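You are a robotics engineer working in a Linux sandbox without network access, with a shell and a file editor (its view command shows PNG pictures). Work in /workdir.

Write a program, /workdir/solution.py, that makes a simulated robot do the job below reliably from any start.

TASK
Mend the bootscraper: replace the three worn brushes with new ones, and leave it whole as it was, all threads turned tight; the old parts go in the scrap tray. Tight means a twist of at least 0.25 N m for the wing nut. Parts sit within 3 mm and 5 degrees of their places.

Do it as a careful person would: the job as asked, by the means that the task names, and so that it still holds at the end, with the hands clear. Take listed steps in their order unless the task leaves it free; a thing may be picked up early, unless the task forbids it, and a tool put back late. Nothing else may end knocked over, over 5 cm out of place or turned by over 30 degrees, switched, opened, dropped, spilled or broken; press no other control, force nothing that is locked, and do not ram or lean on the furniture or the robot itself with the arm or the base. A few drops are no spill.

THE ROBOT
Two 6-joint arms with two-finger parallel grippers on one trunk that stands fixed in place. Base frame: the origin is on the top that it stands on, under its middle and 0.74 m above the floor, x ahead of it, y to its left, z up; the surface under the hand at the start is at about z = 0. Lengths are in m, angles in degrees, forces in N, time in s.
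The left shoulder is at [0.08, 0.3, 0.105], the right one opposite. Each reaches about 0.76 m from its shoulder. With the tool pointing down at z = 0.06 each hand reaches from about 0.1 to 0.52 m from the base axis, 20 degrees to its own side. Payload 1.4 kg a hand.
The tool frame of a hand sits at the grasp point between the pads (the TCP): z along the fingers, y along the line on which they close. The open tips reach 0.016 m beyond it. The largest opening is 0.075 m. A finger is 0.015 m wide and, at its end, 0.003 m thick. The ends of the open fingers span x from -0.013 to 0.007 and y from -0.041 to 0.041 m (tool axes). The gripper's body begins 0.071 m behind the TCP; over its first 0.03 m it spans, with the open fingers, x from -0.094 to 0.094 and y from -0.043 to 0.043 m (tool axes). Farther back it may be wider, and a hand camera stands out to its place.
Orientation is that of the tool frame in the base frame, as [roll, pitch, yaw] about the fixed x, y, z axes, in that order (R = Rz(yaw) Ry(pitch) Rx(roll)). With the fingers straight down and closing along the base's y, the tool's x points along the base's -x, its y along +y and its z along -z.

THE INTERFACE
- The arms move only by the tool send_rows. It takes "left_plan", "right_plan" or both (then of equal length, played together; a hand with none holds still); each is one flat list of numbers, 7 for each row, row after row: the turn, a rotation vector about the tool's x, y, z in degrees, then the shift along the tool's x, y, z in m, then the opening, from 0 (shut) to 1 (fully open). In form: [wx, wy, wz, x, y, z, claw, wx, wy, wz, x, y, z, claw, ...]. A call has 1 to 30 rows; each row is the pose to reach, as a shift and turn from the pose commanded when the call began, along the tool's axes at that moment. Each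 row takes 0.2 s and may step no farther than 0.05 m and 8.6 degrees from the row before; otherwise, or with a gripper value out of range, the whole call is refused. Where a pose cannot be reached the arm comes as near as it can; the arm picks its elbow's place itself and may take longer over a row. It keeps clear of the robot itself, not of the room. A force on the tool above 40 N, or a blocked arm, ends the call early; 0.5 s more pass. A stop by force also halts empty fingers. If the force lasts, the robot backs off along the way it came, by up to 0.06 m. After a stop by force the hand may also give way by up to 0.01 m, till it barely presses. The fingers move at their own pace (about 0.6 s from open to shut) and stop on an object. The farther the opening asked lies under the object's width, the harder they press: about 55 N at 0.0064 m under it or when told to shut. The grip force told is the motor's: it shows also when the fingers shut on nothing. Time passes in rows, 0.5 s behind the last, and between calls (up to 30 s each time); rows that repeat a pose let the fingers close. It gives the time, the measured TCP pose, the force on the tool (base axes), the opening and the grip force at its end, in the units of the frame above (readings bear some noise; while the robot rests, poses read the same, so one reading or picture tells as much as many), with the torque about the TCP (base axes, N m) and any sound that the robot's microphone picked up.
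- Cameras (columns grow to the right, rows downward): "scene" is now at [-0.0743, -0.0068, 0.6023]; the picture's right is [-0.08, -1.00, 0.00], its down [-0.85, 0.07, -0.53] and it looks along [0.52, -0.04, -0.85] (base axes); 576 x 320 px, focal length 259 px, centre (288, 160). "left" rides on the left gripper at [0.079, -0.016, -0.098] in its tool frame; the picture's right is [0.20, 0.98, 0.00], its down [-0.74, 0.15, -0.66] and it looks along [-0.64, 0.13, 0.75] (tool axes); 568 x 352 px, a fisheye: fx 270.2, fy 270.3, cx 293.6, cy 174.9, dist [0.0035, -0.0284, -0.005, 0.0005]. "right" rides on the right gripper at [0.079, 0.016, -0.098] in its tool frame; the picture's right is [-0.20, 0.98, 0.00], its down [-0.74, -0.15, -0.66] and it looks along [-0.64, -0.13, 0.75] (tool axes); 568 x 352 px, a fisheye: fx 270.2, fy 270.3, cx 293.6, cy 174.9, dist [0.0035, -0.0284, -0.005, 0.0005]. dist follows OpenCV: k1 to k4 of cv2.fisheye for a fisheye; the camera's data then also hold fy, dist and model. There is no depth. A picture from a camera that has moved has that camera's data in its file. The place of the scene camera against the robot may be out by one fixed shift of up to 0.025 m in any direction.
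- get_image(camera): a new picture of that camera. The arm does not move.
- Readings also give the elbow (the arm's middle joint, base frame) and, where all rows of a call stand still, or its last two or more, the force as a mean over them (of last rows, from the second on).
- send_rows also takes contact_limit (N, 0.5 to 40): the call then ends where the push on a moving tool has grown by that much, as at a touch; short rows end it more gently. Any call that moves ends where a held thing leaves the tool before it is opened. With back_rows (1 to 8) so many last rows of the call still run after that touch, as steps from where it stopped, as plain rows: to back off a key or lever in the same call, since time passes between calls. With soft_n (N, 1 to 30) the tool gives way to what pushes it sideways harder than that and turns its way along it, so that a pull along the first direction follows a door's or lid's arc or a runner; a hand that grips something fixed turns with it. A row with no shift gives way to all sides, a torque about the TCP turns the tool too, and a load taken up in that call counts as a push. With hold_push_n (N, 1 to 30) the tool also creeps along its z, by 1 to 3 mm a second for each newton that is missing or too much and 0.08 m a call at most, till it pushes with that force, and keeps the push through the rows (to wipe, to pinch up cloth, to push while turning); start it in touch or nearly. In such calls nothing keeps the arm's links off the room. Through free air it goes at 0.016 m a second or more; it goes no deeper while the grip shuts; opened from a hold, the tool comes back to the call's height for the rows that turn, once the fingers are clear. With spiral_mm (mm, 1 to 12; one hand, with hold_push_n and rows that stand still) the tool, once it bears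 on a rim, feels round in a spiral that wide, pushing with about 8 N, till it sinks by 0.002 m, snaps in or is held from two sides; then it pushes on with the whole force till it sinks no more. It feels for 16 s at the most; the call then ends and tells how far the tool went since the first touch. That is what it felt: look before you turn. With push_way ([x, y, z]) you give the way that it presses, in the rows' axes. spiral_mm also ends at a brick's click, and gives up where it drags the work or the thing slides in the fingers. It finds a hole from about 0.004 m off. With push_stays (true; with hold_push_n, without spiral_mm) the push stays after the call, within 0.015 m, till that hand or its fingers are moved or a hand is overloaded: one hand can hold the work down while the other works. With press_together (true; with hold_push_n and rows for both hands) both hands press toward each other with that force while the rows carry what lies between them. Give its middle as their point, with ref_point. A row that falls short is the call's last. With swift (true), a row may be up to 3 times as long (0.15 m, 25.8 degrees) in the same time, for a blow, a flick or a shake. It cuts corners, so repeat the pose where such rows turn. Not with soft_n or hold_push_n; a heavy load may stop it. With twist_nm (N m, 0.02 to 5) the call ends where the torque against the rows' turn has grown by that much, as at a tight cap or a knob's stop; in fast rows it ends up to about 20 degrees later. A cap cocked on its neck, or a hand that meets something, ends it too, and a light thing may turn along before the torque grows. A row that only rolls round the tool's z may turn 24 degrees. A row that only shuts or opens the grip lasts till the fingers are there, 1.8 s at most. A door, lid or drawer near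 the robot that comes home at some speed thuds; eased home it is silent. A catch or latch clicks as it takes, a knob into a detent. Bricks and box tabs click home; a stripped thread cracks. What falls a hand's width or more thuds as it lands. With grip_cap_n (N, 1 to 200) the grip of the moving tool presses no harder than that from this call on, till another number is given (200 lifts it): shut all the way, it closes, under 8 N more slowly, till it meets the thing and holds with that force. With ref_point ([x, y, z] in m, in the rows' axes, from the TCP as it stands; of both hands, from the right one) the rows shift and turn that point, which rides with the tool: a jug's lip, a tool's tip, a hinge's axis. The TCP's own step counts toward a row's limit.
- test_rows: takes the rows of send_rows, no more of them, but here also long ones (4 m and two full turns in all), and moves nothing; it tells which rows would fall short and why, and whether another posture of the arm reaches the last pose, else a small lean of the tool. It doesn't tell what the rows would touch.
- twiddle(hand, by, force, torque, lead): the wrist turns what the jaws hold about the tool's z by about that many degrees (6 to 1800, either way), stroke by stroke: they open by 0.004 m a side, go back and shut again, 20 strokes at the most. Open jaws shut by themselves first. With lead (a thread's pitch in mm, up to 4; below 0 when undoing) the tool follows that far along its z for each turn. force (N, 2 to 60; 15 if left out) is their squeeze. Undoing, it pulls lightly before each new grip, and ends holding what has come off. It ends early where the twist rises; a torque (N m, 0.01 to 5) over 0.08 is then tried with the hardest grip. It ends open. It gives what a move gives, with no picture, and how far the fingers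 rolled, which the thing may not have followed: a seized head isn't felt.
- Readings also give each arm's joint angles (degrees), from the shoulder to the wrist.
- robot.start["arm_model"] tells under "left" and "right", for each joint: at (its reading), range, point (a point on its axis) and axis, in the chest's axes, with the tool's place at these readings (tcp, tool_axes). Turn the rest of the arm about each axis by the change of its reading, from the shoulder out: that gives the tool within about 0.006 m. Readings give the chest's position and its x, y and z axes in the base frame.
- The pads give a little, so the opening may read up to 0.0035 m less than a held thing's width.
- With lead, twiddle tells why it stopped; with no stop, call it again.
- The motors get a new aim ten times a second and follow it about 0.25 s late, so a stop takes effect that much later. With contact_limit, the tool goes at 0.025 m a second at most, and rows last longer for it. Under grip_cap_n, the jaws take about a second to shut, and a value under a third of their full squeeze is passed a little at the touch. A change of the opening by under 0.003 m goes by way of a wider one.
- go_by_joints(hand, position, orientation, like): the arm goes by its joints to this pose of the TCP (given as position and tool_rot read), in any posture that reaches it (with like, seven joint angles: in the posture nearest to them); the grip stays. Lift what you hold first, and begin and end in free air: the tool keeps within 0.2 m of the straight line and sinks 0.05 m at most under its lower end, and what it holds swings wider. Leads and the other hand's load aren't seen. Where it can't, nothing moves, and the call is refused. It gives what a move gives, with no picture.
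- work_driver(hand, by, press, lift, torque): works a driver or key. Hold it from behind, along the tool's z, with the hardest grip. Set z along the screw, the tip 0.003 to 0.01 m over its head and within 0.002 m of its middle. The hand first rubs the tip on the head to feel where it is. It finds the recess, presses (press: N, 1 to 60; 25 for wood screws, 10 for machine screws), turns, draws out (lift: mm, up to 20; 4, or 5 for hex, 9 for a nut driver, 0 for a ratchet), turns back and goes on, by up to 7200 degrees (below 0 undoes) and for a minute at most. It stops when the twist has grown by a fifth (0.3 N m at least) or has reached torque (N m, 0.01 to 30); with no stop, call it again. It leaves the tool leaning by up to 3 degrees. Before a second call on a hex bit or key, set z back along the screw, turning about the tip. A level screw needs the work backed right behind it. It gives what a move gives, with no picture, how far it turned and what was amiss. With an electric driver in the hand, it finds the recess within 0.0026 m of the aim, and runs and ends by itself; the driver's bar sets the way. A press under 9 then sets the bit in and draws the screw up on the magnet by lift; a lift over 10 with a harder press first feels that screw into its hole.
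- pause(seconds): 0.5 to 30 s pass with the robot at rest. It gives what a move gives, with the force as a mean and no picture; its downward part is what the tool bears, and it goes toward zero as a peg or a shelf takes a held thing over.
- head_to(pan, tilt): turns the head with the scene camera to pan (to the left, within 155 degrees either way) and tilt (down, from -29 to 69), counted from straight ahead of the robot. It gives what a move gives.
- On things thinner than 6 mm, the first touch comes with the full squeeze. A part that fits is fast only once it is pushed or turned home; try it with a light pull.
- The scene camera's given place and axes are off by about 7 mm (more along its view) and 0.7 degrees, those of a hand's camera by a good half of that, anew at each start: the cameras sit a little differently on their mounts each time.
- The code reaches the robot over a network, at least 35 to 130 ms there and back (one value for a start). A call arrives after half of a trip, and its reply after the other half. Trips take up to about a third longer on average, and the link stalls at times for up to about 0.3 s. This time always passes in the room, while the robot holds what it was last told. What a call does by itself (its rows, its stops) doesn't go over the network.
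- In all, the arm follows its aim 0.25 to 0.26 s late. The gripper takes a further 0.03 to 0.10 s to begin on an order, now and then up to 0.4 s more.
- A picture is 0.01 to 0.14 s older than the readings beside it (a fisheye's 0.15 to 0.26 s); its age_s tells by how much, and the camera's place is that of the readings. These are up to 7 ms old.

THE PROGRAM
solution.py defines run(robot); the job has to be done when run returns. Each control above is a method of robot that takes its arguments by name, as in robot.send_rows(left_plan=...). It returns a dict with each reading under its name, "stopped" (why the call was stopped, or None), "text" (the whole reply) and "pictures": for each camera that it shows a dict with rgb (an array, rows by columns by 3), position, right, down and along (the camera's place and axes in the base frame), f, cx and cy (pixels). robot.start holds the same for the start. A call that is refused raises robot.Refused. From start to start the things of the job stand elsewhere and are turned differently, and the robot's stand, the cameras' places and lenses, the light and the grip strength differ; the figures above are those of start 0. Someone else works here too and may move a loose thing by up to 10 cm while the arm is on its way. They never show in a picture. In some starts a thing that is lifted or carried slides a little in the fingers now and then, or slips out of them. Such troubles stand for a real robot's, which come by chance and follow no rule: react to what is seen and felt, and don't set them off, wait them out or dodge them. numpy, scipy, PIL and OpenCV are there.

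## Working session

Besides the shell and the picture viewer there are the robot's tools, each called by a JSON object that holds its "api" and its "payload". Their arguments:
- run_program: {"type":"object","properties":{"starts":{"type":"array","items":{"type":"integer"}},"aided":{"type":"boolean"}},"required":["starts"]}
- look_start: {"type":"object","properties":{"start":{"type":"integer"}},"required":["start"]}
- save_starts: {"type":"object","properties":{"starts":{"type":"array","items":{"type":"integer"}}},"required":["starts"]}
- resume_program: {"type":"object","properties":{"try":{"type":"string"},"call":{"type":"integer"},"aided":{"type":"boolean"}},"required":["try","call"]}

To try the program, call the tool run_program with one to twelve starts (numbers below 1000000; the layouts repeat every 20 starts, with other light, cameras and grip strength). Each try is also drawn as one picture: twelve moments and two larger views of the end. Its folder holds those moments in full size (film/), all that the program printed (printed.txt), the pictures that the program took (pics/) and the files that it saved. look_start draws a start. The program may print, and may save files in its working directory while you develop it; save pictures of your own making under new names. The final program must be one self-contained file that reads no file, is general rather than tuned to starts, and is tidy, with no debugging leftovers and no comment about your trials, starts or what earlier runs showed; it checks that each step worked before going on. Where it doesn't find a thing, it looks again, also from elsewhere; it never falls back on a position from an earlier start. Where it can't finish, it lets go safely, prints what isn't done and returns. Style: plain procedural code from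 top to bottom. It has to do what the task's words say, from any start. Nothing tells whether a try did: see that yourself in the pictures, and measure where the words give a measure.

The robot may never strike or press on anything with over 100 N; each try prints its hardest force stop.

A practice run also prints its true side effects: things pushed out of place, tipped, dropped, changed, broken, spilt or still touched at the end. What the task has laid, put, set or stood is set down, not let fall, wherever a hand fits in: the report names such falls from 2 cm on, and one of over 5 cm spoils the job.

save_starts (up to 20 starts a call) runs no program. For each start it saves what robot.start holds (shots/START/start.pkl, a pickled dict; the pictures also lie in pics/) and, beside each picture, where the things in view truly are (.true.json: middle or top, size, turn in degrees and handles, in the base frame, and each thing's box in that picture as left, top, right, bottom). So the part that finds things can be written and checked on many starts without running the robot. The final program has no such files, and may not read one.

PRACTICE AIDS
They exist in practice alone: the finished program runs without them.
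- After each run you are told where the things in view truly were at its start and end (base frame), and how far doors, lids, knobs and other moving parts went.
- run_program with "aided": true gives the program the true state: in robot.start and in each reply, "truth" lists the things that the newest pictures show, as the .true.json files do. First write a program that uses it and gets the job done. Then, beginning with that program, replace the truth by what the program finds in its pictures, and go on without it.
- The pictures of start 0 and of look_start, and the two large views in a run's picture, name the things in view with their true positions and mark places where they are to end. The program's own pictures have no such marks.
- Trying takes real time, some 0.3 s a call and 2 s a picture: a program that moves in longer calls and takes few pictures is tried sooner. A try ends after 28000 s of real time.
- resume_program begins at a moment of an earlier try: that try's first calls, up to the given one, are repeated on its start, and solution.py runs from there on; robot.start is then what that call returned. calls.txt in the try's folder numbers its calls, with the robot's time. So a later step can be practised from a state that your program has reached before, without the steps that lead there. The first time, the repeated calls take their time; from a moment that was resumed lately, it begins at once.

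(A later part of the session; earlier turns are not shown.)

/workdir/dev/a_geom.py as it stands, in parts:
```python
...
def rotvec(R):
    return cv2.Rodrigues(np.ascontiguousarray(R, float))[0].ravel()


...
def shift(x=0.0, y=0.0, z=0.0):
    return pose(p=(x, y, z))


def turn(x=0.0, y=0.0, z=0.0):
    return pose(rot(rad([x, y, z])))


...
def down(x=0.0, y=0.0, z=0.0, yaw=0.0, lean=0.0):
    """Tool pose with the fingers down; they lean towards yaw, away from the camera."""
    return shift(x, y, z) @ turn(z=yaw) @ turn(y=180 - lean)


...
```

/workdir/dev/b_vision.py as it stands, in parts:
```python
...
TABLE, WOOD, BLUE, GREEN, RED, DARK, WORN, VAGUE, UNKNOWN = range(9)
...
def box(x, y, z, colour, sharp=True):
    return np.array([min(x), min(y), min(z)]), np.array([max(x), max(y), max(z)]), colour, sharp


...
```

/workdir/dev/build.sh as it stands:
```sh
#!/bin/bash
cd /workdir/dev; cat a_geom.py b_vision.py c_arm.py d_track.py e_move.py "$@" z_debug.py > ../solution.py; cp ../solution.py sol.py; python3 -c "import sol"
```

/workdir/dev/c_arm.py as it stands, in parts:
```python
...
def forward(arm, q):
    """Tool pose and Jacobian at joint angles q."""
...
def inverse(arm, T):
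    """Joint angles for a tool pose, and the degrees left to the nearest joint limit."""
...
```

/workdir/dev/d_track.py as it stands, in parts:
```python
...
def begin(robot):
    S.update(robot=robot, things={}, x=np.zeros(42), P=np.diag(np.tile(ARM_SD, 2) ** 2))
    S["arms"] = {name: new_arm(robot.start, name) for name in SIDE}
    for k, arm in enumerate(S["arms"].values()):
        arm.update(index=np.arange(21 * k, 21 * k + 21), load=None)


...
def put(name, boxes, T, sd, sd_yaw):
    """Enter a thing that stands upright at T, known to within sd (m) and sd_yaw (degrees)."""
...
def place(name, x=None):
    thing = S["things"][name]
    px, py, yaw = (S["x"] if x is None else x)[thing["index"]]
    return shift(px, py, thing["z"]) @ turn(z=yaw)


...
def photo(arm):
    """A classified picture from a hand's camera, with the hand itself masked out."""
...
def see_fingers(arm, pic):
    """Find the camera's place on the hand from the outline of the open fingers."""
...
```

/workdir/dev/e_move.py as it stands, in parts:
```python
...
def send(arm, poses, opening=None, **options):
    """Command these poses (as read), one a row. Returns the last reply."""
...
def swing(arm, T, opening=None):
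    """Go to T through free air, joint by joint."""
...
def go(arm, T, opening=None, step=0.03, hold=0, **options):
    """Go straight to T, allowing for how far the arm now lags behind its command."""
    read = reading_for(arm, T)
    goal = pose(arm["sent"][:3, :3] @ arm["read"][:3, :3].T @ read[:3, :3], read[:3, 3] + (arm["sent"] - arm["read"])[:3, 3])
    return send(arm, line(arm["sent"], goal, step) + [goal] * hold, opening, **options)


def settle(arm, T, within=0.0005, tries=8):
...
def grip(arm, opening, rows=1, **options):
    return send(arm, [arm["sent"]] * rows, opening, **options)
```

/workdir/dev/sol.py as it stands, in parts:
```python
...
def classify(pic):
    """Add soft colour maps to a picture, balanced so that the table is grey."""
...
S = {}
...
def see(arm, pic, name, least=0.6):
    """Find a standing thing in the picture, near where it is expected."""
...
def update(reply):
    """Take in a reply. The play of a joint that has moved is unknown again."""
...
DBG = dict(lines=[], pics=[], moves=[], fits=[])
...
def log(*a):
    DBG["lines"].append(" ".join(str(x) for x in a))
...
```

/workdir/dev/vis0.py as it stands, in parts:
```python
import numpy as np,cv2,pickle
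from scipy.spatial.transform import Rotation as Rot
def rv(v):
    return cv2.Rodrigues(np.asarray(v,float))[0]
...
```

```bash
cd /workdir; cat runs/004_start5/log.txt | cut -c1-260 | head -80; cat dev/view.py; cat dev/vis1.py
```

```text
t1 r [ 303.3 -297.1  149. ] yaw -0.1 z [0.  0.3] lag [ 3.3  2.9 -1. ] F [5.  2.6 1.9] Mz -0.05 gap 75.0 0.1   
t3 r [ 201.8 -298.   100.1] yaw -0.1 z [-14.9   0.3] lag [1.8 2.  0.1] F [0.4 1.5 0.1] Mz -0.08 gap 75.0 0.1   
PHOTO 0 right
   fit 0.96 surprise 3.3 [ 2.3 -3.3 -3.8] [ 0.2 -0.  -0.1]
t4 r [ 250.7 -299.1  145.3] yaw -0.2 z [-0.4  0.4] lag [ 0.7  0.9 -4.7] F [-0.7  0.9 -2.9] Mz -0.03 gap 75.0 0.0   
t6 r [ 253.1 -159.9  148.9] yaw 0.0 z [-0.7  0.4] lag [-1.9 -1.9 -1.1] F [-2.9 -2.3 -1.6] Mz 0.06 gap 75.0 0.0   
PHOTO 1 right
  see base
   fit 0.48 surprise 2.1 [-9.9 -9.2  1.4] [-0.1 -0.   0.2]
[ 0.      0.      0.      0.      0.      0.      0.      0.      0.      0.      0.      0.      0.      0.      0.     -0.0024  0.0034  0.0038  0.0009  0.0008  0.0029] [ 0.335 -0.058  0.   ]
t9 r [ 301.2 -158.1  150.1] yaw -39.3 z [-0.2  0.3] lag [-3.8 -0.1  0.1] F [-4.6 -0.6 -1.9] Mz 0.1 gap 75.0 0.0   
PHOTO 2 right
  see base
   fit 0.44 surprise 0.4 [-12.4  -0.8   2.5] [0. 0. 0.]
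[ 0.      0.      0.      0.      0.      0.      0.      0.      0.      0.      0.      0.      0.      0.      0.     -0.0024  0.0034  0.0038  0.0009  0.0008  0.0029] [ 0.335 -0.058  0.   ]
t13 r [ 334.3 -189.5  145.5] yaw 59.4 z [-0.1  0.3] lag [-0.7 -1.5  0.5] F [-3.1 -1.9 -1.1] Mz -0.06 gap 75.0 0.0   
PHOTO 3 right
  see base
   fit 0.63 surprise 1.0 [  1.8 -10.   -9.6] [0.  0.1 0.1]
[ 0.0588  0.0869  0.0654 -1.6552 -0.4688  0.3371  0.0024  0.0022  0.0009 -0.0026 -0.0047  0.0008  0.0015  0.0011 -0.0011 -0.0021  0.0033  0.0039  0.0004 -0.0015  0.0037] [ 0.33488719 -0.05840573 -0.        ]
t15 r [ 337.3 -158.3  138.9] yaw 89.4 z [0.1 0.5] lag [ 2.4  1.6 -1.1] F [4.3 1.4 1.9] Mz -0.04 gap 75.0 0.0   
PHOTO 4 right
  see base
   fit 0.51 surprise 5.1 [-2.  -2.8  0.3] [-0.   0.   0.2]
[ 0.0588  0.0869  0.0654 -1.6552 -0.4688  0.3371  0.0001  0.0017  0.0004 -0.0025 -0.004   0.      0.0015  0.0011 -0.0011 -0.0021  0.0033  0.0039  0.0004 -0.0015  0.0037] [ 0.33488719 -0.05840573 -0.        ]
t16 r [ 332.6 -161.2  128.1] yaw 89.8 z [-0.9 -0.6] lag [ 0.1  0.3 -2.9] F [2.7 1.3 1.1] Mz -0.05 gap 75.0 0.1   
t17 r [ 334.3 -160.4  129.7] yaw 90.2 z [-0.2 -0.1] lag [-0.5 -0.2 -3.2] F [4.1 1.7 1.8] Mz -0.05 gap 75.0 0.1   
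t18 r [ 334.5 -160.3  129.8] yaw 90.2 z [-0.1 -0.1] lag [-0.8 -0.7 -3.4] F [ 0.  -0.2  0. ] Mz -0.03 gap 75.0 0.1   
t19 r [ 334.5 -160.3  129.9] yaw 90.2 z [-0.1 -0.1] lag [-1.2 -1.1 -3.5] F [0.7 0.4 0.1] Mz 0.0 gap 75.0 0.0   
t20 r [ 334.7 -160.4  129.9] yaw 90.1 z [-0.1 -0.1] lag [-1.3 -1.6 -3.6] F [-0.2 -0.1 -1.7] Mz -0.04 gap 75.0 0.0   
t20 r [ 335.7 -159.6  130.1] yaw 90.0 z [0.3 0.1] lag [-0.5 -1.3 -3.5] F [1.6 1.5 0.8] Mz 0.03 gap 75.0 0.1   
t21 r [ 335.2 -159.6  130.4] yaw 90.1 z [0.2 0.1] lag [-0.1 -1.1 -3.1] F [-1.1 -0.9 -0.9] Mz 0.03 gap 75.0 0.1   
t22 r [ 335.4 -159.9  130.5] yaw 90.0 z [0.3 0.1] lag [ 0.4 -1.1 -2.6] F [ 2.2  0.5 -0.2] Mz -0.01 gap 75.0 0.0   
PHOTO 5 right
  see base
   fit 0.69 surprise 9.8 [-3.3 -3.6  1.8] [-0.2  0.1  0.2]
t23 r [ 335.8 -159.9  115.2] yaw 89.8 z [1.3 0. ] lag [-0.  -0.5  4.5] F [-3.8  0.2 -1.4] Mz 0.0 gap 75.0 0.1   
t24 r [ 337.3 -160.1  108. ] yaw 90.2 z [ 0.1 -0.1] lag [ 1.1 -0.2  4.5] F [-3.1 -1.3 -0.2] Mz -0.07 gap 75.0 0.1   
t25 r [ 337.3 -160.3  107.4] yaw 90.2 z [-0.  -0.2] lag [ 2.2 -0.2  3.9] F [0.4 0.9 1.5] Mz 0.0 gap 75.0 0.0   
t26 r [ 336.5 -159.9  107.4] yaw 90.3 z [-0.  -0.2] lag [2.7 0.2 3.3] F [2.8 0.6 2. ] Mz 0.04 gap 75.0 0.0   
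t27 r [ 335.6 -160.7  105.2] yaw 90.2 z [-0.3 -0.2] lag [ 2.1 -0.2  0.5] F [ 1.   0.5 -0.3] Mz 0.04 gap 75.0 0.0   
t28 r [ 335.  -160.8  105.5] yaw 89.7 z [-0.4 -0.1] lag [ 0.9 -0.6 -1.9] F [-0.4  0.5 -1.5] Mz 0.03 gap 75.0 0.0   
t28 r [ 334.6 -160.4  105.5] yaw 89.9 z [-0.5 -0.1] lag [-0.6 -0.7 -4.3] F [ 1.3  1.1 -0.7] Mz 0.02 gap 75.0 0.0   
t29 r [ 335.  -160.7  106.7] yaw 89.9 z [-0.4  0. ] lag [-1.8 -1.  -5.5] F [ 0.3  0.6 -2.9] Mz -0.02 gap 75.0 0.1   
PHOTO 6 right
  see base
   fit 0.91 surprise 2.6 [1.  0.6 0.2] [ 0.   0.  -0.2]
t30 r [ 336.3 -160.   107.1] yaw 89.9 z [-0.2  0.1] lag [-1.6 -0.8 -6.4] F [ 0.3 -0.9 -2.7] Mz 0.02 gap 75.0 0.1   
t31 r [ 336.5 -160.   107.6] yaw 89.9 z [-0.1  0.1] lag [-1.2 -0.6 -6.7] F [ 0.2 -0.3 -2.2] Mz 0.04 gap 75.0 0.0   
t32 r [ 336.9 -159.7  110.5] yaw 90.0 z [0.5 0.4] lag [-0.3 -0.  -4.3] F [1.8 0.8 0.8] Mz 0.02 gap 75.0 0.1   
t33 r [ 337.1 -159.8  110.5] yaw 90.2 z [0.5 0.4] lag [ 0.7  0.4 -2. ] F [2.3 1.4 0.5] Mz 0.01 gap 75.0 0.1   
t34 r [ 336.7 -159.8  110.5] yaw 90.2 z [0.4 0.3] lag [1.3 0.9 0.4] F [3.3 0.2 1.1] Mz 0.02 gap 75.0 0.0   
t34 r [ 335.2 -160.8  109.3] yaw 90.2 z [-0. -0.] lag [0.4 0.3 1.7] F [-0.6 -0.2  0.4] Mz 0.03 gap 75.0 0.0   
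t35 r [ 335.6 -160.9  109.1] yaw 89.8 z [ 0.1 -0. ] lag [-0.1 -0.3  2.7] F [-0.3 -0.2  1.1] Mz -0.01 gap 75.0 0.0   
t36 r [ 336.2 -160.3  109.3] yaw 89.8 z [0.2 0.1] lag [-0.  -0.4  4. ] F [ 0.2 -0.1  1.3] Mz 0.02 gap 75.0 0.0   
PHOTO 7 right
  see base
   fit 0.89 surprise 2.3 [0.4 0.5 0.6] [-0.   0.  -0.1]
t37 r [ 336.2 -160.   105.2] yaw 89.7 z [0.2 0. ] lag [ 0.1 -0.2  4.2] F [-0.4 -0.9  1.4] Mz 0.02 gap 75.0 0.1   
t42 r [ 334.  -160.6  103. ] yaw 90.0 z [-0.6 -0.2] lag [-2.1 -0.8  2.2] F [1.2 1.8 1.6] Mz 0.03 gap 16.0 16.8 {'grip_cap_n': 20}  
PHOTO 8 right
      TRUE wing nut [0.335, 0.044, 0.097] -90.0 0
      TRUE wing nut [0.335, -0.16, 0.097] -90.0 0
      TRUE bootscraper base [0.335, -0.058, 0.05] -90.0 0
right_position: [0.3353, -0.1598, 0.0964]
right_tool_rot: [178.1, 1.9, -26.9]
right_ft_force: [0.1, -1.5, 0.5]
right_mean force: [0.14, -1.01, -0.29]
right_moment: [-0.02, 0.0, 0.03]
right_finger_gap: 0.075
right_gripper_force: 0.0
right_joint angles: [33.7, 5.5, 0.0, 105.0, 72.0, 89.3, -119.5]
right_elbow: [0.0981, -0.2751, 0.368]
chest position: [0.0001, -0.0001, 0.1049]
chest axes: [[1.0, 0.0, 0.0], [0.0, 1.0, 0.0], [0.0, 0.0, 1.0]]
head pan, tilt: [-1.5, 56.4]
fingers rolled: -31.0
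strokes: 3
PHOTO 9 right
      TRUE wing nut [0.335, 0.044, 0.097] -90.0 0
import sys,pickle,cv2,numpy as np
# view.py rundir cols scale idx... [crop=x0,y0,x1,y1] [raw]
def load(run): return pickle.load(open(f'/workdir/runs/{run}/log.pkl','rb'))
def rgb(e): return cv2.imdecode(e['png'],1)
if __name__=='__main__':
    D=load(sys.argv[1]); cols=int(sys.argv[2]); sc=float(sys.argv[3]); ims=[]; crop=None
    for a in sys.argv[4:]:
        if a.startswith('crop='): crop=[int(int(v)*sc) for v in a[5:].split(',')]
    for a in sys.argv[4:]:
        if not a.lstrip('-').isdigit(): continue
        i=int(a)%len(D['pics']); im=cv2.resize(rgb(D['pics'][i])[:,:,::-1],None,fx=sc,fy=sc,interpolation=cv2.INTER_CUBIC); im=(255*(im/255.)**.7).astype(np.uint8)
        if 'raw' not in sys.argv:
          for j,uv,good in D['fits']:
            if j==i:
                for u,g in zip((uv+.5)*sc-.5,good): cv2.circle(im,tuple(np.round(u*16).astype(int)),14,(0,255,0) if g else (0,0,255),-1,cv2.LINE_AA,4)
        im=np.ascontiguousarray(im[::-1,::-1])
        if crop: im=np.ascontiguousarray(im[crop[1]:crop[3],crop[0]:crop[2]])
        cv2.putText(im,str(i),(4,16),0,.6,(0,255,255),2); ims.append(im)
    h=max(i.shape[0] for i in ims); w=max(i.shape[1] for i in ims); ims=[np.pad(i,((0,h-i.shape[0]),(0,w-i.shape[1]),(0,0))) for i in ims]
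    while len(ims)%cols: ims.append(ims[0]*0)
    cv2.imwrite('/workdir/pics/m.png',np.vstack([np.hstack(ims[i:i+cols]) for i in range(0,len(ims),cols)]))
from vis0 import *
from scipy.special import expit
NONE,WOOD,BLUE,GREEN,RED,FUZZ,SKIP=range(7)
def pose(R=None,p=(0,0,0)):
    T=np.eye(4); T[:3,3]=p
    if R is not None: T[:3,:3]=R
    return T
inv=np.linalg.inv
def app(T,P): return P@T[:3,:3].T+T[:3,3]
def nudge(x): return pose(rv(x[3:]),x[:3])
def unnudge(T): return np.r_[T[:3,3],Rot.from_matrix(T[:3,:3]).as_rotvec()]
MOUNT={'left':pose(rv([-0.5998,-0.48781,1.3035]),[0.0786,-0.0162,-0.0973]),'right':pose(rv([-0.51527,-0.63269,1.68944]),[0.0786,0.0162,-0.0973])}
Z3=np.zeros(3); I3=np.eye(3)
def pix(pic,X): return proj(pic,Z3,I3,X)
def prepare(pic):
    im=cv2.GaussianBlur(pic['rgb'].astype(np.float32),(0,0),0.7)
    L=np.log(im+6); a=L[...,0]-L[...,1]; b=L[...,2]-L[...,1]; v=im.mean(2)
    m=(v>np.percentile(v,65))&(np.abs(a+.1)<.2)&(np.abs(b+.04)<.12)
    H,xe,ye=np.histogram2d(a[m],b[m],bins=(70,60),range=((-.35,.35),(-.3,.3)))
    H=cv2.GaussianBlur(H,(0,0),2); i,j=np.unravel_index(H.argmax(),H.shape)
    a=a-(xe[i]+.005); b=b-(ye[j]+.005); v=v/np.median(v[m])
    s=0.45*a-0.89*b; q=0.89*a+0.45*b
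    pic['img']=im; pic['light']=v
    pic['maps']={WOOD:expit((s-0.17)/0.035)*expit((0.3-q)/0.05)*expit((q+0.22)/0.05),
      BLUE:expit((b-0.27)/0.05)*expit(-(a+0.03)/0.05), GREEN:expit((-a-0.4)/0.07)*expit((-b-0.1)/0.07),
      RED:expit((a-0.5)/0.07)*expit((b+0.25)/0.05)}
    pic['maps']={k:m.astype(np.float32) for k,m in pic['maps'].items()}
FINGER=[[(-.008,0,.016),(.008,0,.016),(.008,.004,.016),(-.008,.004,.016),(.008,.009,-.01),(.008,0,-.01),(-.03,0,-.01)],
        [(.008,.009,-.01),(.008,0,-.01),(-.03,0,-.01),(.009,.026,-.055),(.012,.026,-.072),(.009,0,-.072),(-.06,0,-.047),(-.04,.028,-.063)]]
def hand_mask(pic,mount,gap,grow=9):
    H,W=pic['rgb'].shape[:2]; m=np.zeros((H,W),np.uint8); T=inv(mount)
    for s in(-1,1):
        for part in FINGER:
            P=(np.array(part)+[0,gap/2,0])*[1,s,1]
            P=(P[:,None,None]+(P[None,:,None]-P[:,None,None])*np.linspace(0,1,4)[:,None]).reshape(-1,3)
            cv2.fillConvexPoly(m,cv2.convexHull(np.round(pix(pic,app(T,P))).astype(np.int32)),1)
    m[292:,120:480]=1
    v,u=np.mgrid[:H,:W]; m[np.hypot(u-pic['cx'],v-pic['cy'])>272]=1
    return cv2.dilate(m,cv2.getStructuringElement(cv2.MORPH_ELLIPSE,(2*grow+1,)*2))>0
def box(x,y,z,label,edges=True): return (np.array([min(x),min(y),min(z)]),np.array([max(x),max(y),max(z)]),label,edges)
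def cast(scene,D):
    best=np.full(len(D),9.0); lab=np.zeros(len(D),int)
    for T,boxes in scene:
        Ti=inv(T); o=Ti[:3,3]; d=D@Ti[:3,:3].T; r=1/np.where(np.abs(d)<1e-9,1e-9,d)
        for lo,hi,l,_ in boxes:
            a=(lo-o)*r; b=(hi-o)*r; t0=np.minimum(a,b).max(1); t1=np.maximum(a,b).min(1)
            hit=(t0<t1)&(t0>0)&(t0<best); best[hit]=t0[hit]; lab[hit]=l
    return best,lab
def outline(pic,T,boxes,others=(),step=0.003):
    """visible points on the edges of boxes across which the colour changes"""
    P=[];Dn=[];K=[];B=[]
    for n,(lo,hi,l,use) in enumerate(boxes):
        if not use: continue
        for e,(p,q) in enumerate(boxedges(lo,hi)):
            L=np.linalg.norm(q-p)
            if L<0.006: continue
            t=np.arange(0.002,L-0.0015,step)/L
            P.append(p+t[:,None]*(q-p)); Dn.append(np.tile((q-p)/L,(len(t),1))); K.append(np.full(len(t),l)); B.append(np.full(len(t),n*12+e))
    P,Dn,K,B=map(np.concatenate,(P,Dn,K,B))
    X=app(T,P); uv=pix(pic,X); H,W=pic['mask'].shape
    ok=(uv[:,0]>4)&(uv[:,0]<W-5)&(uv[:,1]>4)&(uv[:,1]<H-5)&(X[:,2]>0.005)
    ok[ok]=~pic['mask'][uv[ok,1].astype(int),uv[ok,0].astype(int)]
    P,Dn,K,B,X,uv=(a[ok] for a in(P,Dn,K,B,X,uv))
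    scene=[(T,boxes)]+list(others); dist=np.linalg.norm(X,axis=1)
    t=pix(pic,app(T,P+Dn*1e-4))-uv; n=t[:,::-1]*[1,-1]/(np.linalg.norm(t,axis=1)[:,None]+1e-12)
    seen=cast(scene,X/dist[:,None])[0]>dist-0.0005
    la,la2,lb,lb2=(cast(scene,rays(pic,uv+k*n))[1] for k in(-0.4,-3,0.4,3))
    flip=lb==K
    out=np.where(flip,la,lb)
    ok=seen&(la!=lb)&(la==la2)&(lb==lb2)&((la==K)|flip)&(out!=SKIP)
    n[flip]*=-1
    return dict(P=P[ok],n=n[ok],K=K[ok],B=B[ok],out=out[ok])
def sample(im,uv):
    uv=uv.astype(np.float32); return cv2.remap(im,uv[...,0],uv[...,1],cv2.INTER_LINEAR,borderMode=cv2.BORDER_REPLICATE)
def classes(pic,K,uv,blur=0):
    p=np.zeros(uv.shape[:2],np.float32)
    for k in np.unique(K):
        m=pic['maps'][k]
        if blur: m=cv2.GaussianBlur(m,(0,0),blur)
        p[K==k]=sample(m,uv[K==k])
    return p
def edges(pic,uv,n,K,reach):
    t=np.arange(-reach-6,reach+7); pts=uv[:,None]+t[None,:,None]*n[:,None]
    p=classes(pic,K,pts); N=len(t)
    e=sum(p[:,6-k:N-6-k]-p[:,6+k:N-6+k] for k in(1,2,3))/3
    i=(e*(1-0.3*(t[6:-6]/reach)**2)).argmax(1); r=np.arange(len(uv)); q=e[r,i]
    c=sample(pic['img'],pts)[r[:,None],i[:,None]+np.arange(13)]
    d=c[:,2:4].mean(1)-c[:,9:11].mean(1); f=np.einsum('ntk,nk->nt',c,d/(np.linalg.norm(d,axis=1)[:,None]+1e-6))
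    g=f[:,:-2]-f[:,2:]; j=3+g[:,3:8].argmax(1); g0,g1,g2=g[r,j-1],g[r,j],g[r,j+1]
    sub=np.clip(0.5*(g0-g2)/np.minimum(g0-2*g1+g2,-1e-3),-1,1)
    off=i-reach+j-5+sub
    hit=uv+off[:,None]*n
    ok=(q>0.4)&(sample(pic['mask'].astype(np.uint8),hit[None])[0]==0)
    return off,ok
def slide(pic,T,o,reach,turn=6):
    uv=pix(pic,app(T,o['P'])); s=np.arange(-reach,reach+1,3.); S=np.array([(a,b) for a in s for b in s]); c=uv.mean(0); best=(-9,)
    k=max(1,len(uv)//250); u0,n,K=uv[::k],o['n'][::k],o['K'][::k]
    for a in np.radians(np.arange(-turn,turn+.1,2)):
        M=np.array([[np.cos(a),np.sin(a)],[-np.sin(a),np.cos(a)]]); u=(u0-c)@M+c
        sc=(classes(pic,K,(u-4*n)[:,None]+S,2)-classes(pic,K,(u+4*n)[:,None]+S,2)).mean(0)*(1-0.15*(S**2).sum(1)/reach**2)
        if sc.max()>best[0]: best=(sc.max(),(uv-c)@M+c+S[sc.argmax()])
    return best[1]
def solve(pic,T,P,n,goal,prior,info,scale):
    for it in range(5):
        X=app(T,P); uv=pix(pic,X); res=((goal-uv)*n).sum(1)
        J=np.stack([((pix(pic,app(T@nudge(1e-5*e),P))-uv)*n).sum(1)/1e-5 for e in np.eye(6)],1)
        w=1/(1+(res/scale)**2)**2/max(scale,1.5)**2
        x0=unnudge(inv(T)@prior); A=J.T@(J*w[:,None])
        T=T@nudge(np.linalg.solve(A+info,J.T@(w*res)+info@x0))
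    return T,A
def fit(pic,T,boxes,others=(),info=None,reach=30,turn=6,tied=()):
    prior=T
    if info is None: info=prior_info(T,0.01,np.radians(3))
    sc=lambda T: list(others)+[(T@M,b) for M,b in tied]
    o=outline(pic,T,boxes,sc(T))
    if len(o['P'])<15: return T,None,0,o
    if reach>10:
        goal=slide(pic,T,o,reach,turn); N=len(goal)
        T,_=solve(pic,T,np.r_[o['P'],o['P']],np.repeat(np.eye(2),N,0),np.r_[goal,goal],prior,info,20)
    for r,s in((10,6),(7,3),(4,1.5),(3,1),(3,1)):
        o=outline(pic,T,boxes,sc(T))
        if len(o['P'])<15: return T,None,0,o
        uv=pix(pic,app(T,o['P'])); off,ok=edges(pic,uv,o['n'],o['K'],r); goal=uv+off[:,None]*o['n']
        T,A=solve(pic,T,o['P'][ok],o['n'][ok],goal[ok],prior,info,s)
    res=((goal-pix(pic,app(T,o['P'])))*o['n']).sum(1)
    o.update(goal=goal,ok=ok,res=res)
    return T,A,np.mean(ok&(np.abs(res)<1.5)),o
def prior_info(T,sp,sr,pivot=(0,0,0.05)):
    """uncertainty: a shift plus a turn about a pivot given in the camera's frame"""
    c=app(inv(T),np.array(pivot,float)); M=np.eye(6); M[:3,3:]=np.array([[0,-c[2],c[1]],[c[2],0,-c[0]],[-c[1],c[0],0]])
    return inv(M@np.diag([sp**2]*3+[sr**2]*3)@M.T)
def show(pic,T,o,sc=1.5):
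    im=big(pic,sc); 
    cs,_=cv2.findContours(cv2.resize(pic['mask'].astype(np.uint8),None,fx=sc,fy=sc),cv2.RETR_LIST,cv2.CHAIN_APPROX_NONE); cv2.drawContours(im,cs,-1,(255,0,255),1)
    uv=(pix(pic,app(T,o['P']))+.5)*sc-.5
    good=o['ok']&(np.abs(o['res'])<1.5) if 'ok' in o else np.zeros(len(uv),bool)
    for u,g in zip(uv,good): cv2.circle(im,tuple(np.round(u*16).astype(int)),18,(0,255,0) if g else (0,0,255),-1,cv2.LINE_AA,4)
    return im[::-1,::-1]
def toolpose(d,h): return pose(Rot.from_euler('xyz',d[h+'_tool_rot'],degrees=True).as_matrix(),d[h+'_position'])
```

View /workdir/start0/pics/000_scene.png

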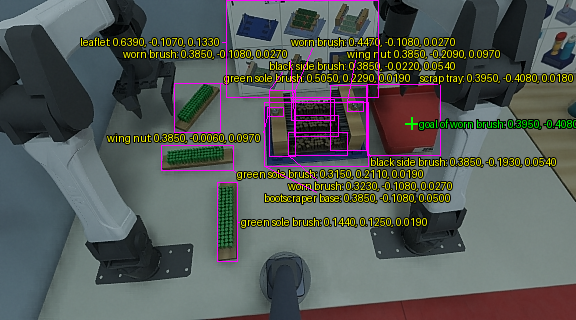

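```bash
cd /workdir/dev; python3 - <<'E'
import cv2,numpy as np
print(cv2.Rodrigues(cv2.Rodrigues(np.array([2e-6,0,0]))[0])[0].ravel())
E
python3 - <<'E'
import re
s=open('/workdir/dev/a_geom.py').read()
s=s.replace("from scipy.special import expit","from scipy.spatial.transform import Rotation\nfrom scipy.special import expit")
s=s.replace("    return cv2.Rodrigues(np.ascontiguousarray(R, float))[0].ravel()","    return Rotation.from_matrix(R).as_rotvec()")
open('/workdir/dev/a_geom.py','w').write(s)
E
./build.sh x1.py
cat > replay.py <<'E'
import sys,pickle,cv2,numpy as np,time
import sol
from sol import *
def load(run): return pickle.load(open(f'/workdir/runs/{run}/log.pkl','rb'))
def restore(D,i,state=True):
    e=D['pics'][i]; pic=classify(dict(e['pic'],rgb=cv2.imdecode(e['png'],1)))
    pic['hidden']=np.unpackbits(e['hidden'])[:pic['light'].size].reshape(pic['light'].shape)>0
    if state: S.update(x=e['x'].copy(),P=e['P'].copy(),things={k:dict(v) for k,v in e['things'].items()})
    return dict(e['arm']),pic
E
python3 - <<'E'
from replay import *
D=load('004_start5')
arm,pic=restore(D,1)
for i in range(1,8):
    arm,pic=restore(D,i,False); t=time.time(); see(arm,pic,'base'); print(sol.DBG['lines'][-1],S['x'][arm['index']][:6].round(2),S['x'][arm['index']][12:15].round(4),S['x'][-3:].round(4),time.time()-t)
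E
```

```text
[0. 0. 0.]
   fit 0.93 surprise 3.0 [-10.4 -10.5   1.8] [-1.4  3.   1.5] [ 0.04 -0.26 -0.32 -2.72  0.29  1.49] [-0.0119  0.0003  0.0012] [ 0.3359 -0.0581  0.0883] 0.1622314453125
   fit 0.86 surprise 1.8 [-0.9  0.2 -0.1] [-0.1  0.1 -0.1] [ 0.42 -0.23 -0.27 -2.91  0.38  2.12] [-0.0119 -0.0009  0.0012] [ 0.3359 -0.0577 -0.1808] 0.0920860767364502
   fit 0.98 surprise 4.5 [ 1.8  0.2 -0.1] [0.2 0.2 0.1] [ 0.14 -0.38 -0.14 -3.15  0.39  1.66] [-0.0122 -0.0002  0.0012] [ 0.3359 -0.0579  0.0386] 0.08928418159484863
   fit 0.95 surprise 3.3 [-0.6 -0.1 -0.2] [-0.1  0.   0.1] [ 0.19 -0.13 -0.2  -3.36  0.39  1.85] [-0.0136 -0.0008  0.0021] [ 0.336  -0.0577 -0.035 ] 0.09040379524230957
   fit 0.89 surprise 2.2 [-0.3 -0.1 -0.2] [ 0. -0.  0.] [ 0.24  0.02 -0.23 -3.47  0.4   1.9 ] [-0.0142 -0.0011  0.0027] [ 0.3361 -0.0576 -0.0224] 0.062230587005615234
   fit 0.96 surprise 0.7 [ 0.  -0.  -0.2] [ 0. -0. -0.] [ 0.26  0.06 -0.42 -3.31  0.41  1.91] [-0.0143 -0.0012  0.002 ] [ 0.3361 -0.0576 -0.023 ] 0.07079601287841797
   fit 0.99 surprise 2.9 [-0.   0.3  0.2] [-0. -0.  0.] [ 0.23  0.1  -0.23 -3.53  0.39  1.89] [-0.0144 -0.0012  0.003 ] [ 0.3361 -0.0576 -0.0277] 0.08417272567749023
```

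```bash
cd /workdir/dev; python3 - <<'E'
from replay import *
D=load('004_start5')
M=D['moves']
np.set_printoptions(precision=2,linewidth=200,suppress=True)
for a,b in zip(M,M[1:]):
    print('dcmd',(b['qs']-a['qs']),'dq',b['q']-a['q'],'lag',b['q']-b['qs'])
E
sed -n 80,140p ../runs/004_start5/log.txt | cut -c1-200; head -c 1500 ../runs/004_start5/calls.txt
```

```text
dcmd [ 0.   -7.78 23.48 -0.71 -0.01  0.  ] dq [-0.2 -7.9 23.5 -0.4 -0.1 -0.2] lag [ 0.18  0.54 -0.49  0.04 -0.39  0.28]
dcmd [ -0.    -3.06 -13.18   1.24   0.    -0.  ] dq [ -0.3  -3.2 -11.9   0.3   0.   -0.3] lag [-0.12  0.4   0.8  -0.9  -0.4  -0.02]
dcmd [30.72  9.53 -8.95 -0.59  0.   30.72] dq [30.3  9.  -9.2  0.4 -0.3 30.2] lag [-0.54 -0.14  0.54  0.09 -0.7  -0.54]
dcmd [-8.52  5.03 -5.4   0.36 -0.   31.48] dq [-7.9  4.6 -5.2  0.2  0.4 31.4] lag [ 0.08 -0.57  0.74 -0.07 -0.3  -0.62]
dcmd [  4.61   7.04  -7.18   0.14   0.   -95.39] dq [  4.2   7.4  -7.7   0.2   0.1 -94.5] lag [-0.33 -0.21  0.22 -0.02 -0.2   0.27]
dcmd [  6.92  -1.02   1.98   0.55   0.47 -23.35] dq [  7.   -0.5   1.5   0.1   0.3 -23.3] lag [-0.25  0.32 -0.26 -0.47 -0.37  0.32]
dcmd [ 0.25 -0.5   2.74 -1.87  0.39 -0.34] dq [ 0.2 -0.1  2.8 -1.3  0.4 -0.1] lag [-0.3   0.72 -0.2   0.11 -0.37  0.56]
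dcmd [-0.   -0.43 -0.01 -0.63  0.02 -0.23] dq [ 0.  -0.4  0.  -0.5  0.  -0.4] lag [-0.3   0.75 -0.19  0.24 -0.38  0.39]
dcmd [ 0.03  0.   -0.09 -0.13  0.04  0.23] dq [0. 0. 0. 0. 0. 0.] lag [-0.32  0.75 -0.1   0.37 -0.42  0.16]
dcmd [ 0.01  0.03 -0.1  -0.06 -0.01  0.21] dq [0. 0. 0. 0. 0. 0.] lag [-0.33  0.72 -0.    0.43 -0.41 -0.05]
dcmd [ 0.01  0.03 -0.07 -0.09 -0.01  0.21] dq [0. 0. 0. 0. 0. 0.] lag [-0.33  0.69  0.07  0.52 -0.4  -0.25]
dcmd [ 0.05 -0.01 -0.02 -0.09 -0.01  0.15] dq [ 0.  -0.1  0.  -0.4  0.   0.1] lag [-0.38  0.6   0.1   0.21 -0.39 -0.3 ]
dcmd [ 0.01  0.1  -0.08  0.29 -0.06  0.02] dq [ 0.1  0.  -0.1  0.2  0.   0. ] lag [-0.29  0.5   0.07  0.12 -0.33 -0.33]
dcmd [-0.02  0.13 -0.04  0.14 -0.01  0.09] dq [-0.1  0.   0.1 -0.1  0.   0. ] lag [-0.38  0.37  0.21 -0.12 -0.32 -0.42]
dcmd [-2.27  3.6   1.5  -2.97 -1.89 -4.09] dq [-1.8  2.6  1.1 -2.6 -1.2 -3.5] lag [ 0.09 -0.63 -0.19  0.25  0.37  0.17]
dcmd [-0.39  1.1   0.25 -0.24 -0.64 -0.56] dq [-0.4  1.3 -0.1 -0.2 -0.6 -0.7] lag [ 0.08 -0.42 -0.53  0.28  0.41  0.03]
dcmd [ 0.01 -0.18  0.23 -0.01 -0.09  0.17] dq [ 0.   0.   0.2 -0.1  0.   0. ] lag [ 0.07 -0.24 -0.56  0.19  0.5  -0.14]
dcmd [ 0.02 -0.3   0.21 -0.02 -0.13  0.17] dq [0.1 0.  0.1 0.  0.  0. ] lag [ 0.15  0.06 -0.68  0.21  0.63 -0.31]
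dcmd [-0.11 -0.2   0.08  0.02 -0.13  0.15] dq [-0.1  0.   0.4 -0.2 -0.1  0. ] lag [ 0.16  0.25 -0.36 -0.01  0.66 -0.46]
dcmd [ 0.   -0.2  -0.42  0.25  0.02  0.16] dq [ 0.  -0.1  0.   0.1  0.   0.5] lag [ 0.16  0.35  0.06 -0.16  0.65 -0.13]
dcmd [ 0.04 -0.21 -0.34  0.11  0.09 -0.3 ] dq [ 0.   0.   0.   0.1 -0.2 -0.2] lag [ 0.12  0.56  0.4  -0.17  0.36 -0.03]
dcmd [-0.01 -0.18 -0.36  0.06  0.22 -0.14] dq [-0.1 -0.1 -0.1  0.1  0.  -0.1] lag [ 0.03  0.64  0.66 -0.13  0.14  0.01]
dcmd [ 0.3  -0.29  0.02 -0.15  0.32  0.08] dq [ 0.3  0.  -0.2 -0.1  0.2  0.1] lag [ 0.03  0.93  0.44 -0.07  0.02  0.03]
dcmd [ 0.08 -0.25  0.13 -0.05  0.18 -0.05] dq [-0.1 -0.1 -0.1  0.1  0.   0. ] lag [-0.15  1.08  0.21  0.07 -0.15  0.08]
dcmd [ 0.08 -0.2   0.18 -0.06  0.13 -0.06] dq [ 0.1 -0.5  0.1 -0.2  0.   0. ] lag [-0.13  0.78  0.13 -0.07 -0.28  0.14]
dcmd [0.04 0.35 0.18 0.06 0.09 0.01] dq [-0.1  0.   0.   0.   0.  -0.2] lag [-0.27  0.43 -0.06 -0.13 -0.37 -0.07]
dcmd [0.05 0.35 0.18 0.05 0.08 0.23] dq [0.1 0.  0.  0.1 0.  0. ] lag [-0.22  0.08 -0.24 -0.08 -0.45 -0.3 ]
dcmd [-0.    0.3   0.22 -0.07  0.04  0.17] dq [0.  0.1 0.1 0.3 0.1 0. ] lag [-0.22 -0.13 -0.36  0.3  -0.38 -0.47]
dcmd [-0.02  0.23 -0.02 -0.26 -0.02  0.14] dq [ 0.   0.1  0.  -0.1  0.   0.4] lag [-0.2  -0.26 -0.34  0.46 -0.37 -0.21]
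dcmd [ 0.04  0.19 -0.01 -0.14 -0.05 -0.2 ] dq [ 0.   0.   0.  -0.2  0.   0. ] lag [-0.24 -0.45 -0.33  0.39 -0.32 -0.01]
dcmd [ 0.03  0.34  0.59 -0.69 -0.13 -0.48] dq [ 0.1  0.2  0.6 -0.8  0.  -0.2] lag [-0.17 -0.59 -0.32  0.28 -0.19  0.27]
dcmd [0. 0. 0. 0. 0. 0.] dq [ 0.   0.3  0.2  0.4 -0.2 -0.3] lag [-0.17 -0.29 -0.12  0.68 -0.39 -0.03]
      TRUE wing nut [0.335, 0.044, 0.097] -90.0 0
      TRUE wing nut [0.335, -0.16, 0.097] -78.0 0
      TRUE bootscraper base [0.335, -0.058, 0.05] -90.0 0
right_position: [0.3276, -0.1551, 0.0998]
right_tool_rot: [175.7, -0.2, -23.9]
right_ft_force: [-2.2, 0.7, 1.6]
right_moment: [-0.03, -0.02, -0.04]
right_finger_gap: 0.0156
right_gripper_force: 2.8
right_joint angles: [36.9, 5.3, 0.0, 105.0, 73.4, 92.3, -119.0]
right_elbow: [0.096, -0.273, 0.3679]
chest position: [0.0001, -0.0001, 0.1049]
chest axes: [[1.0, 0.0, 0.0], [0.0, 1.0, 0.0], [0.0, 0.0, 1.0]]
head pan, tilt: [-1.5, 56.4]
fingers rolled: -1.0
strokes: 4
stopped: the grip shut on nothing
PHOTO 10 right
      TRUE wing nut [0.335, 0.045, 0.097] -90.0 0
      TRUE wing nut [0.335, -0.159, 0.097] -61.0 0
      TRUE bootscraper base [0.335, -0.057, 0.05] -90.0 0
1 1.4 s send_rows
2 2.9 s send_rows
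3 3.0 s get_image
4 4.4 s send_rows
5 6.2 s send_rows
6 6.3 s get_image
7 8.6 s send_rows
8 8.7 s get_image
9 13.0 s send_rows
10 13.1 s get_image
11 15.1 s send_rows
12 15.3 s get_image
13 16.2 s send_rows
14 17.1 s send_rows
15 17.9 s send_rows
16 18.7 s send_rows
17 19.5 s send_rows
18 20.4 s send_rows
19 21.2 s send_rows
20 22.0 s send_rows
21 22.1 s get_image
22 23.3 s send_rows
23 24.1 s send_rows
24 25.0 s send_rows
25 25.8 s send_rows
26 26.6 s send_rows
27 27.5 s send_rows
28 28.3 s send_rows
29 29.1 s send_rows
30 29.3 s get_image
31 30.2 s send_rows
32 31.1 s send_rows
33 31.9 s send_rows
34 32.7 s send_rows
35 33.7 s send_rows
36 34.5 s send_rows
37 35.3 s send_rows
38 36.1 s send_rows
39 36.3 s get_image
40 37.3 s send_rows
41 42.1 s send_rows
42 42.2 s get_image
43 42.4 s get_image
44 104.4 s twiddle
45 104.5 s get_image
46 104.7 s get_image
47 145.5 s twiddle
48 145.7 s get_image
49 145.9 s get_image
```

```bash
cd /workdir/dev; python3 view.py 004_start5 2 2.0 3 4 7 8 9 10 raw crop=130,60,430,330
```

```text
(no output)
```

View /workdir/pics/m.png

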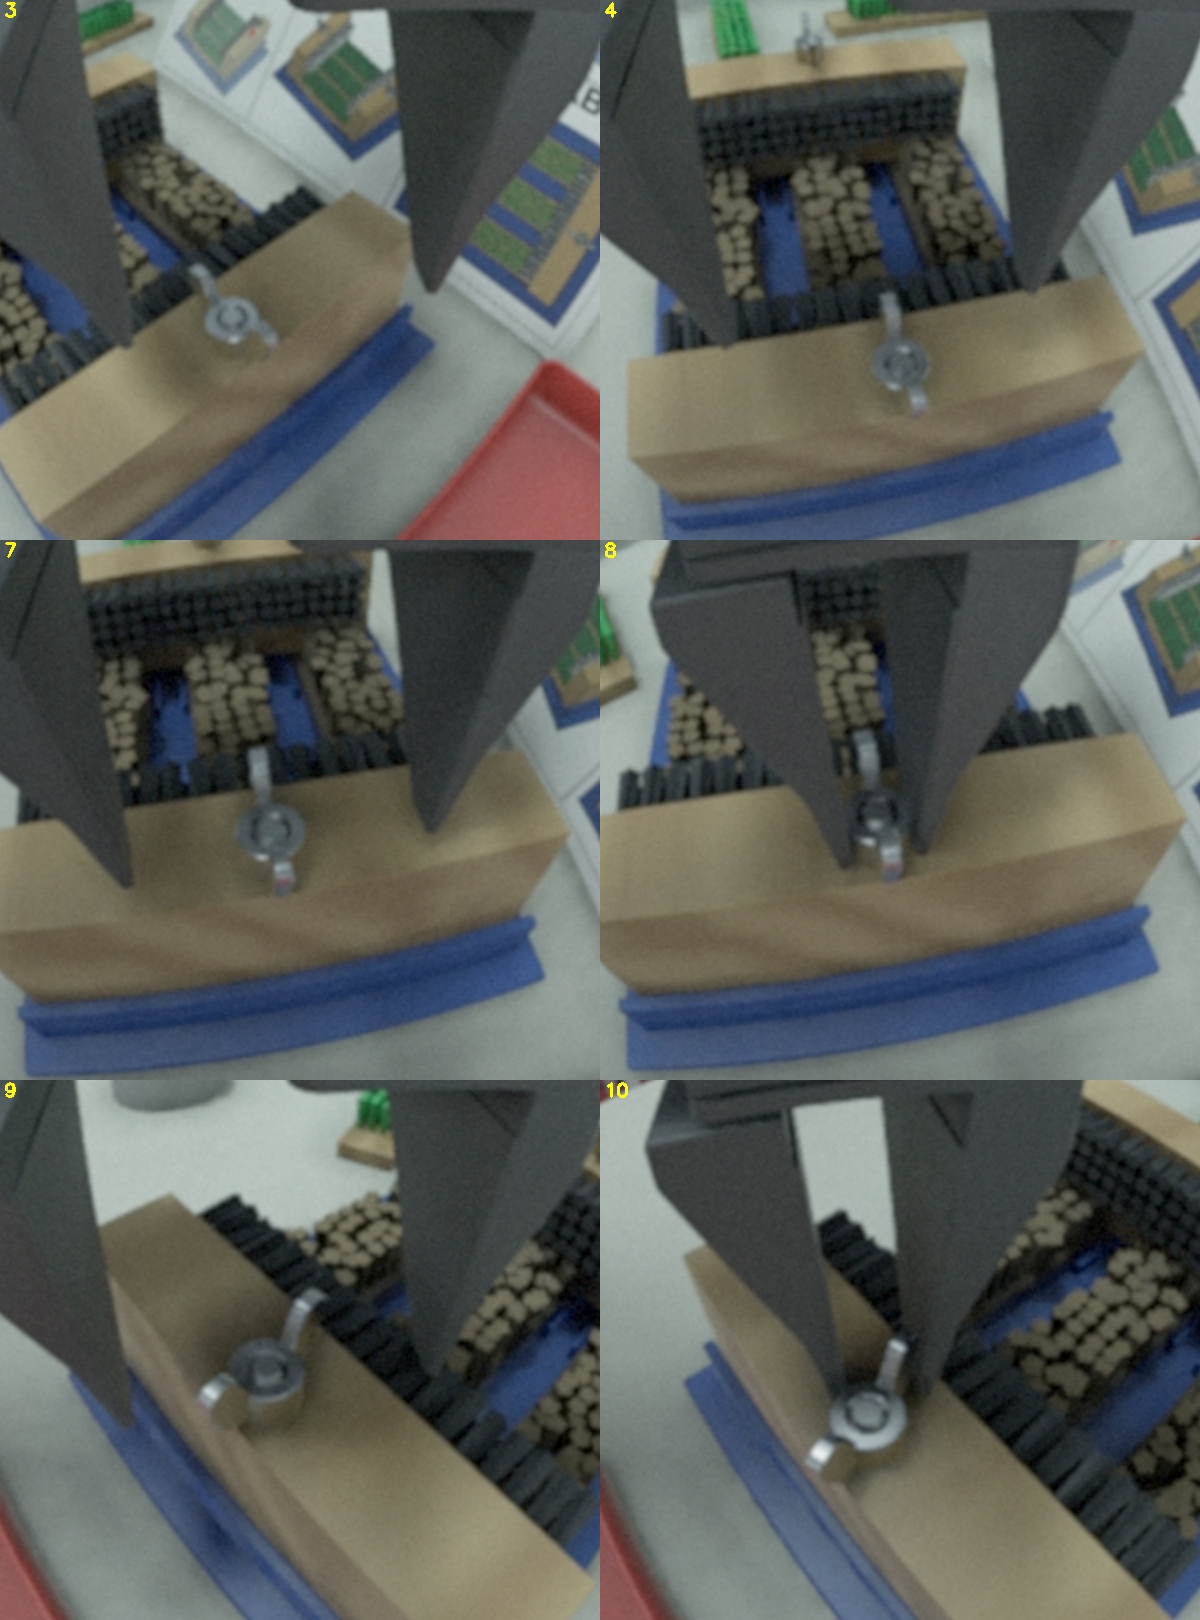

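```bash
cd /workdir/dev; cat > x2.py <<'E'
def scraper():
    B=[box((-.105,.105),(-.135,.135),(.002,.007),BLUE)]
    for s in(-1,1):
        B+=[box((-.088,.088),(s*.0775,s*.1135),(.022,.086),WOOD),box((-.08,.08),(s*.055,s*.0775),(.046,.084),VAGUE,False),box((-.02,.02),(s*.08,s*.123),(.086,.109),UNKNOWN,False),
            box((-.095,.095),(s*.096,s*.126),(.008,.028),UNKNOWN,False),box((-.085,.085),(s*.05,s*.096),(.008,.03),UNKNOWN,False)]
    for x in(-.062,0,.062): B+=[box((x-.021,x+.021),(-.092,.092),(.008,.022),UNKNOWN,False),box((x-.024,x+.024),(-.08,.08),(.022,.047),UNKNOWN,False)]
    return B
def truth(r,names=('wing nut','bootscraper base')):
    log('      TRUE',[(t['name'][:4],t['centre'],t['yaw'],t['tilt']) for t in r.get('truth') or [] if t['name'] in names])
def run(robot):
    begin(robot); arm=S['arms']['right']
    b=[t for t in robot.start['truth'] if t['name']=='bootscraper base'][0]['centre']
    put('base',scraper(),shift(b[0],b[1],0),.003,.5)
    swing(arm,down(.3,-.3,.15)); swing(arm,down(.2,-.3,.10,0,-15)); see_fingers(arm,photo(arm))
    swing(arm,down(.25,-.3,.12))
    rng=np.random.default_rng(1); q0=inverse(arm,arm['sent'])[0]
    for k in range(30):
        T=forward(arm,q0+rng.uniform(-1,1,6)*[2,2,2,2,2,2])[0]; send(arm,[T]*(1+k%2*2))
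    swing(arm,down(.25,-.3,.15))
    for x,y,z,yaw in [(-.08,-.1,.15,0),(0,-.13,.145,60),(0,-.1015,.135,90)]:
        swing(arm,place('base')@down(x,y,z,yaw)); see(arm,photo(arm),'base')
    nut=place('base')@shift(0,-.1015,0)
    out=nut[:2,3]-arm['points'][0][:2]; beta=np.degrees(np.arctan2(out[1],out[0]))
    z=.105; yaw=90
    settle(arm,nut@down(0,0,z,yaw),.001,4)
    for k in range(7):
        r=grip(arm,0,grip_cap_n=30)
        A=arm['sent']; by=beta+90-yaw; n=int(by/20)+1
        r=send(arm,[shift(z=.0006*(i+1)/n)@A@turn(z=-by*(i+1)/n) for i in range(n)]); truth(r)
        photo(arm)
        r=grip(arm,.055); truth(r); z+=.0006
        yaw=beta-90; A=arm['sent']; send(arm,[A@turn(z=180*(i+1)/8) for i in range(8)])
        go(arm,nut@down(0,0,z,yaw))
E
./build.sh x2.py
```

```text
(no output)
```

{"api": "run_program", "payload": {"starts": [5,0], "aided": true}}

```text
start 5: the program ran to its end; ended at 112 s after 85 calls; force stops 0; side effects: none; picture: runs/005_start5/film.png
truly, at the start (base frame, m): green sole brush middle [0.157, 0.119, 0.019], turned -67.0 degrees; green sole brush middle [0.284, 0.233, 0.019], turned -85.0 degrees; green sole brush middle [0.467, 0.264, 0.019], turned -173.0 degrees; black side brush middle [0.335, 0.028, 0.054], turned 90.0 degrees; black side brush middle [0.335, -0.143, 0.054], turned -90.0 degrees; wing nut middle [0.335, 0.044, 0.097], turned -90.0 degrees; wing nut middle [0.335, -0.159, 0.097], turned -90.0 degrees; worn brush middle [0.273, -0.058, 0.027], turned -90.0 degrees; worn brush middle [0.335, -0.058, 0.027], turned -90.0 degrees; worn brush middle [0.397, -0.058, 0.027], turned -90.0 degrees; scrap top [0.345, -0.358, 0.004], turned -90.0 degrees; scrap tray middle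 [0.345, -0.358, 0.018], turned -90.0 degrees; bootscraper base middle [0.335, -0.058, 0.05], turned -90.0 degrees; leaflet middle [0.584, -0.049, 0.133], turned -93.0 degrees
truly, at the end (base frame, m): green sole brush middle [0.157, 0.119, 0.019], turned -67.0 degrees; green sole brush middle [0.284, 0.233, 0.019], turned -85.0 degrees; green sole brush middle [0.467, 0.264, 0.019], turned -173.0 degrees; black side brush middle [0.335, 0.028, 0.054], turned 90.0 degrees; black side brush middle [0.336, -0.144, 0.054], turned -90.0 degrees; wing nut middle [0.335, 0.044, 0.097], turned -90.0 degrees; wing nut middle [0.335, -0.16, 0.101], turned -83.0 degrees; worn brush middle [0.273, -0.057, 0.027], turned -90.0 degrees; worn brush middle [0.335, -0.058, 0.027], turned -90.0 degrees; worn brush middle [0.397, -0.058, 0.027], turned -90.0 degrees; scrap top [0.345, -0.358, 0.004], turned -90.0 degrees; bootscraper base middle [0.335, -0.058, 0.05], turned -90.0 degrees; scrap tray middle [0.345, -0.358, 0.018], turned -90.0 degrees; leaflet middle [0.584, -0.049, 0.133], turned -93.0 degrees

start 0: the program ran to its end; ended at 112 s after 87 calls; force stops 0; side effects: bb nut1 is still touched; picture: runs/005_start0/film.png
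truly, at the start (base frame, m): green sole brush middle [0.144, 0.125, 0.019], turned -178.0 degrees; green sole brush middle [0.315, 0.211, 0.019], turned -88.0 degrees; green sole brush middle [0.505, 0.229, 0.019], turned 151.0 degrees; black side brush middle [0.385, -0.022, 0.054], turned 90.0 degrees; black side brush middle [0.385, -0.193, 0.054], turned -90.0 degrees; wing nut middle [0.385, -0.006, 0.097], turned -90.0 degrees; wing nut middle [0.385, -0.209, 0.097], turned -90.0 degrees; worn brush middle [0.323, -0.108, 0.027], turned -90.0 degrees; worn brush middle [0.385, -0.108, 0.027], turned -90.0 degrees; worn brush middle [0.447, -0.108, 0.027], turned -90.0 degrees; scrap top [0.395, -0.408, 0.004], turned -90.0 degrees; scrap tray middle [0.395, -0.408, 0.018], turned -90.0 degrees; bootscraper base middle [0.385, -0.108, 0.05], turned -90.0 degrees; leaflet middle [0.639, -0.107, 0.133], turned -90.0 degrees
truly, at the end (base frame, m): green sole brush middle [0.144, 0.125, 0.019], turned -178.0 degrees; green sole brush middle [0.315, 0.211, 0.019], turned -88.0 degrees; green sole brush middle [0.505, 0.229, 0.019], turned 151.0 degrees; black side brush middle [0.401, -0.022, 0.054], turned 80.0 degrees; black side brush middle [0.372, -0.192, 0.054], turned -101.0 degrees; wing nut middle [0.403, -0.007, 0.097], turned -100.0 degrees; wing nut middle [0.369, -0.208, 0.1], turned 17.0 degrees; worn brush middle [0.325, -0.097, 0.027], turned -99.0 degrees; worn brush middle [0.386, -0.107, 0.027], turned -99.0 degrees; worn brush middle [0.447, -0.117, 0.027], turned -100.0 degrees; scrap top [0.395, -0.408, 0.004], turned -90.0 degrees; bootscraper base middle [0.386, -0.107, 0.05], turned -100.0 degrees; scrap tray middle [0.395, -0.408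, 0.018], turned -90.0 degrees; leaflet middle [0.639, -0.107, 0.133], turned -90.0 degrees
```

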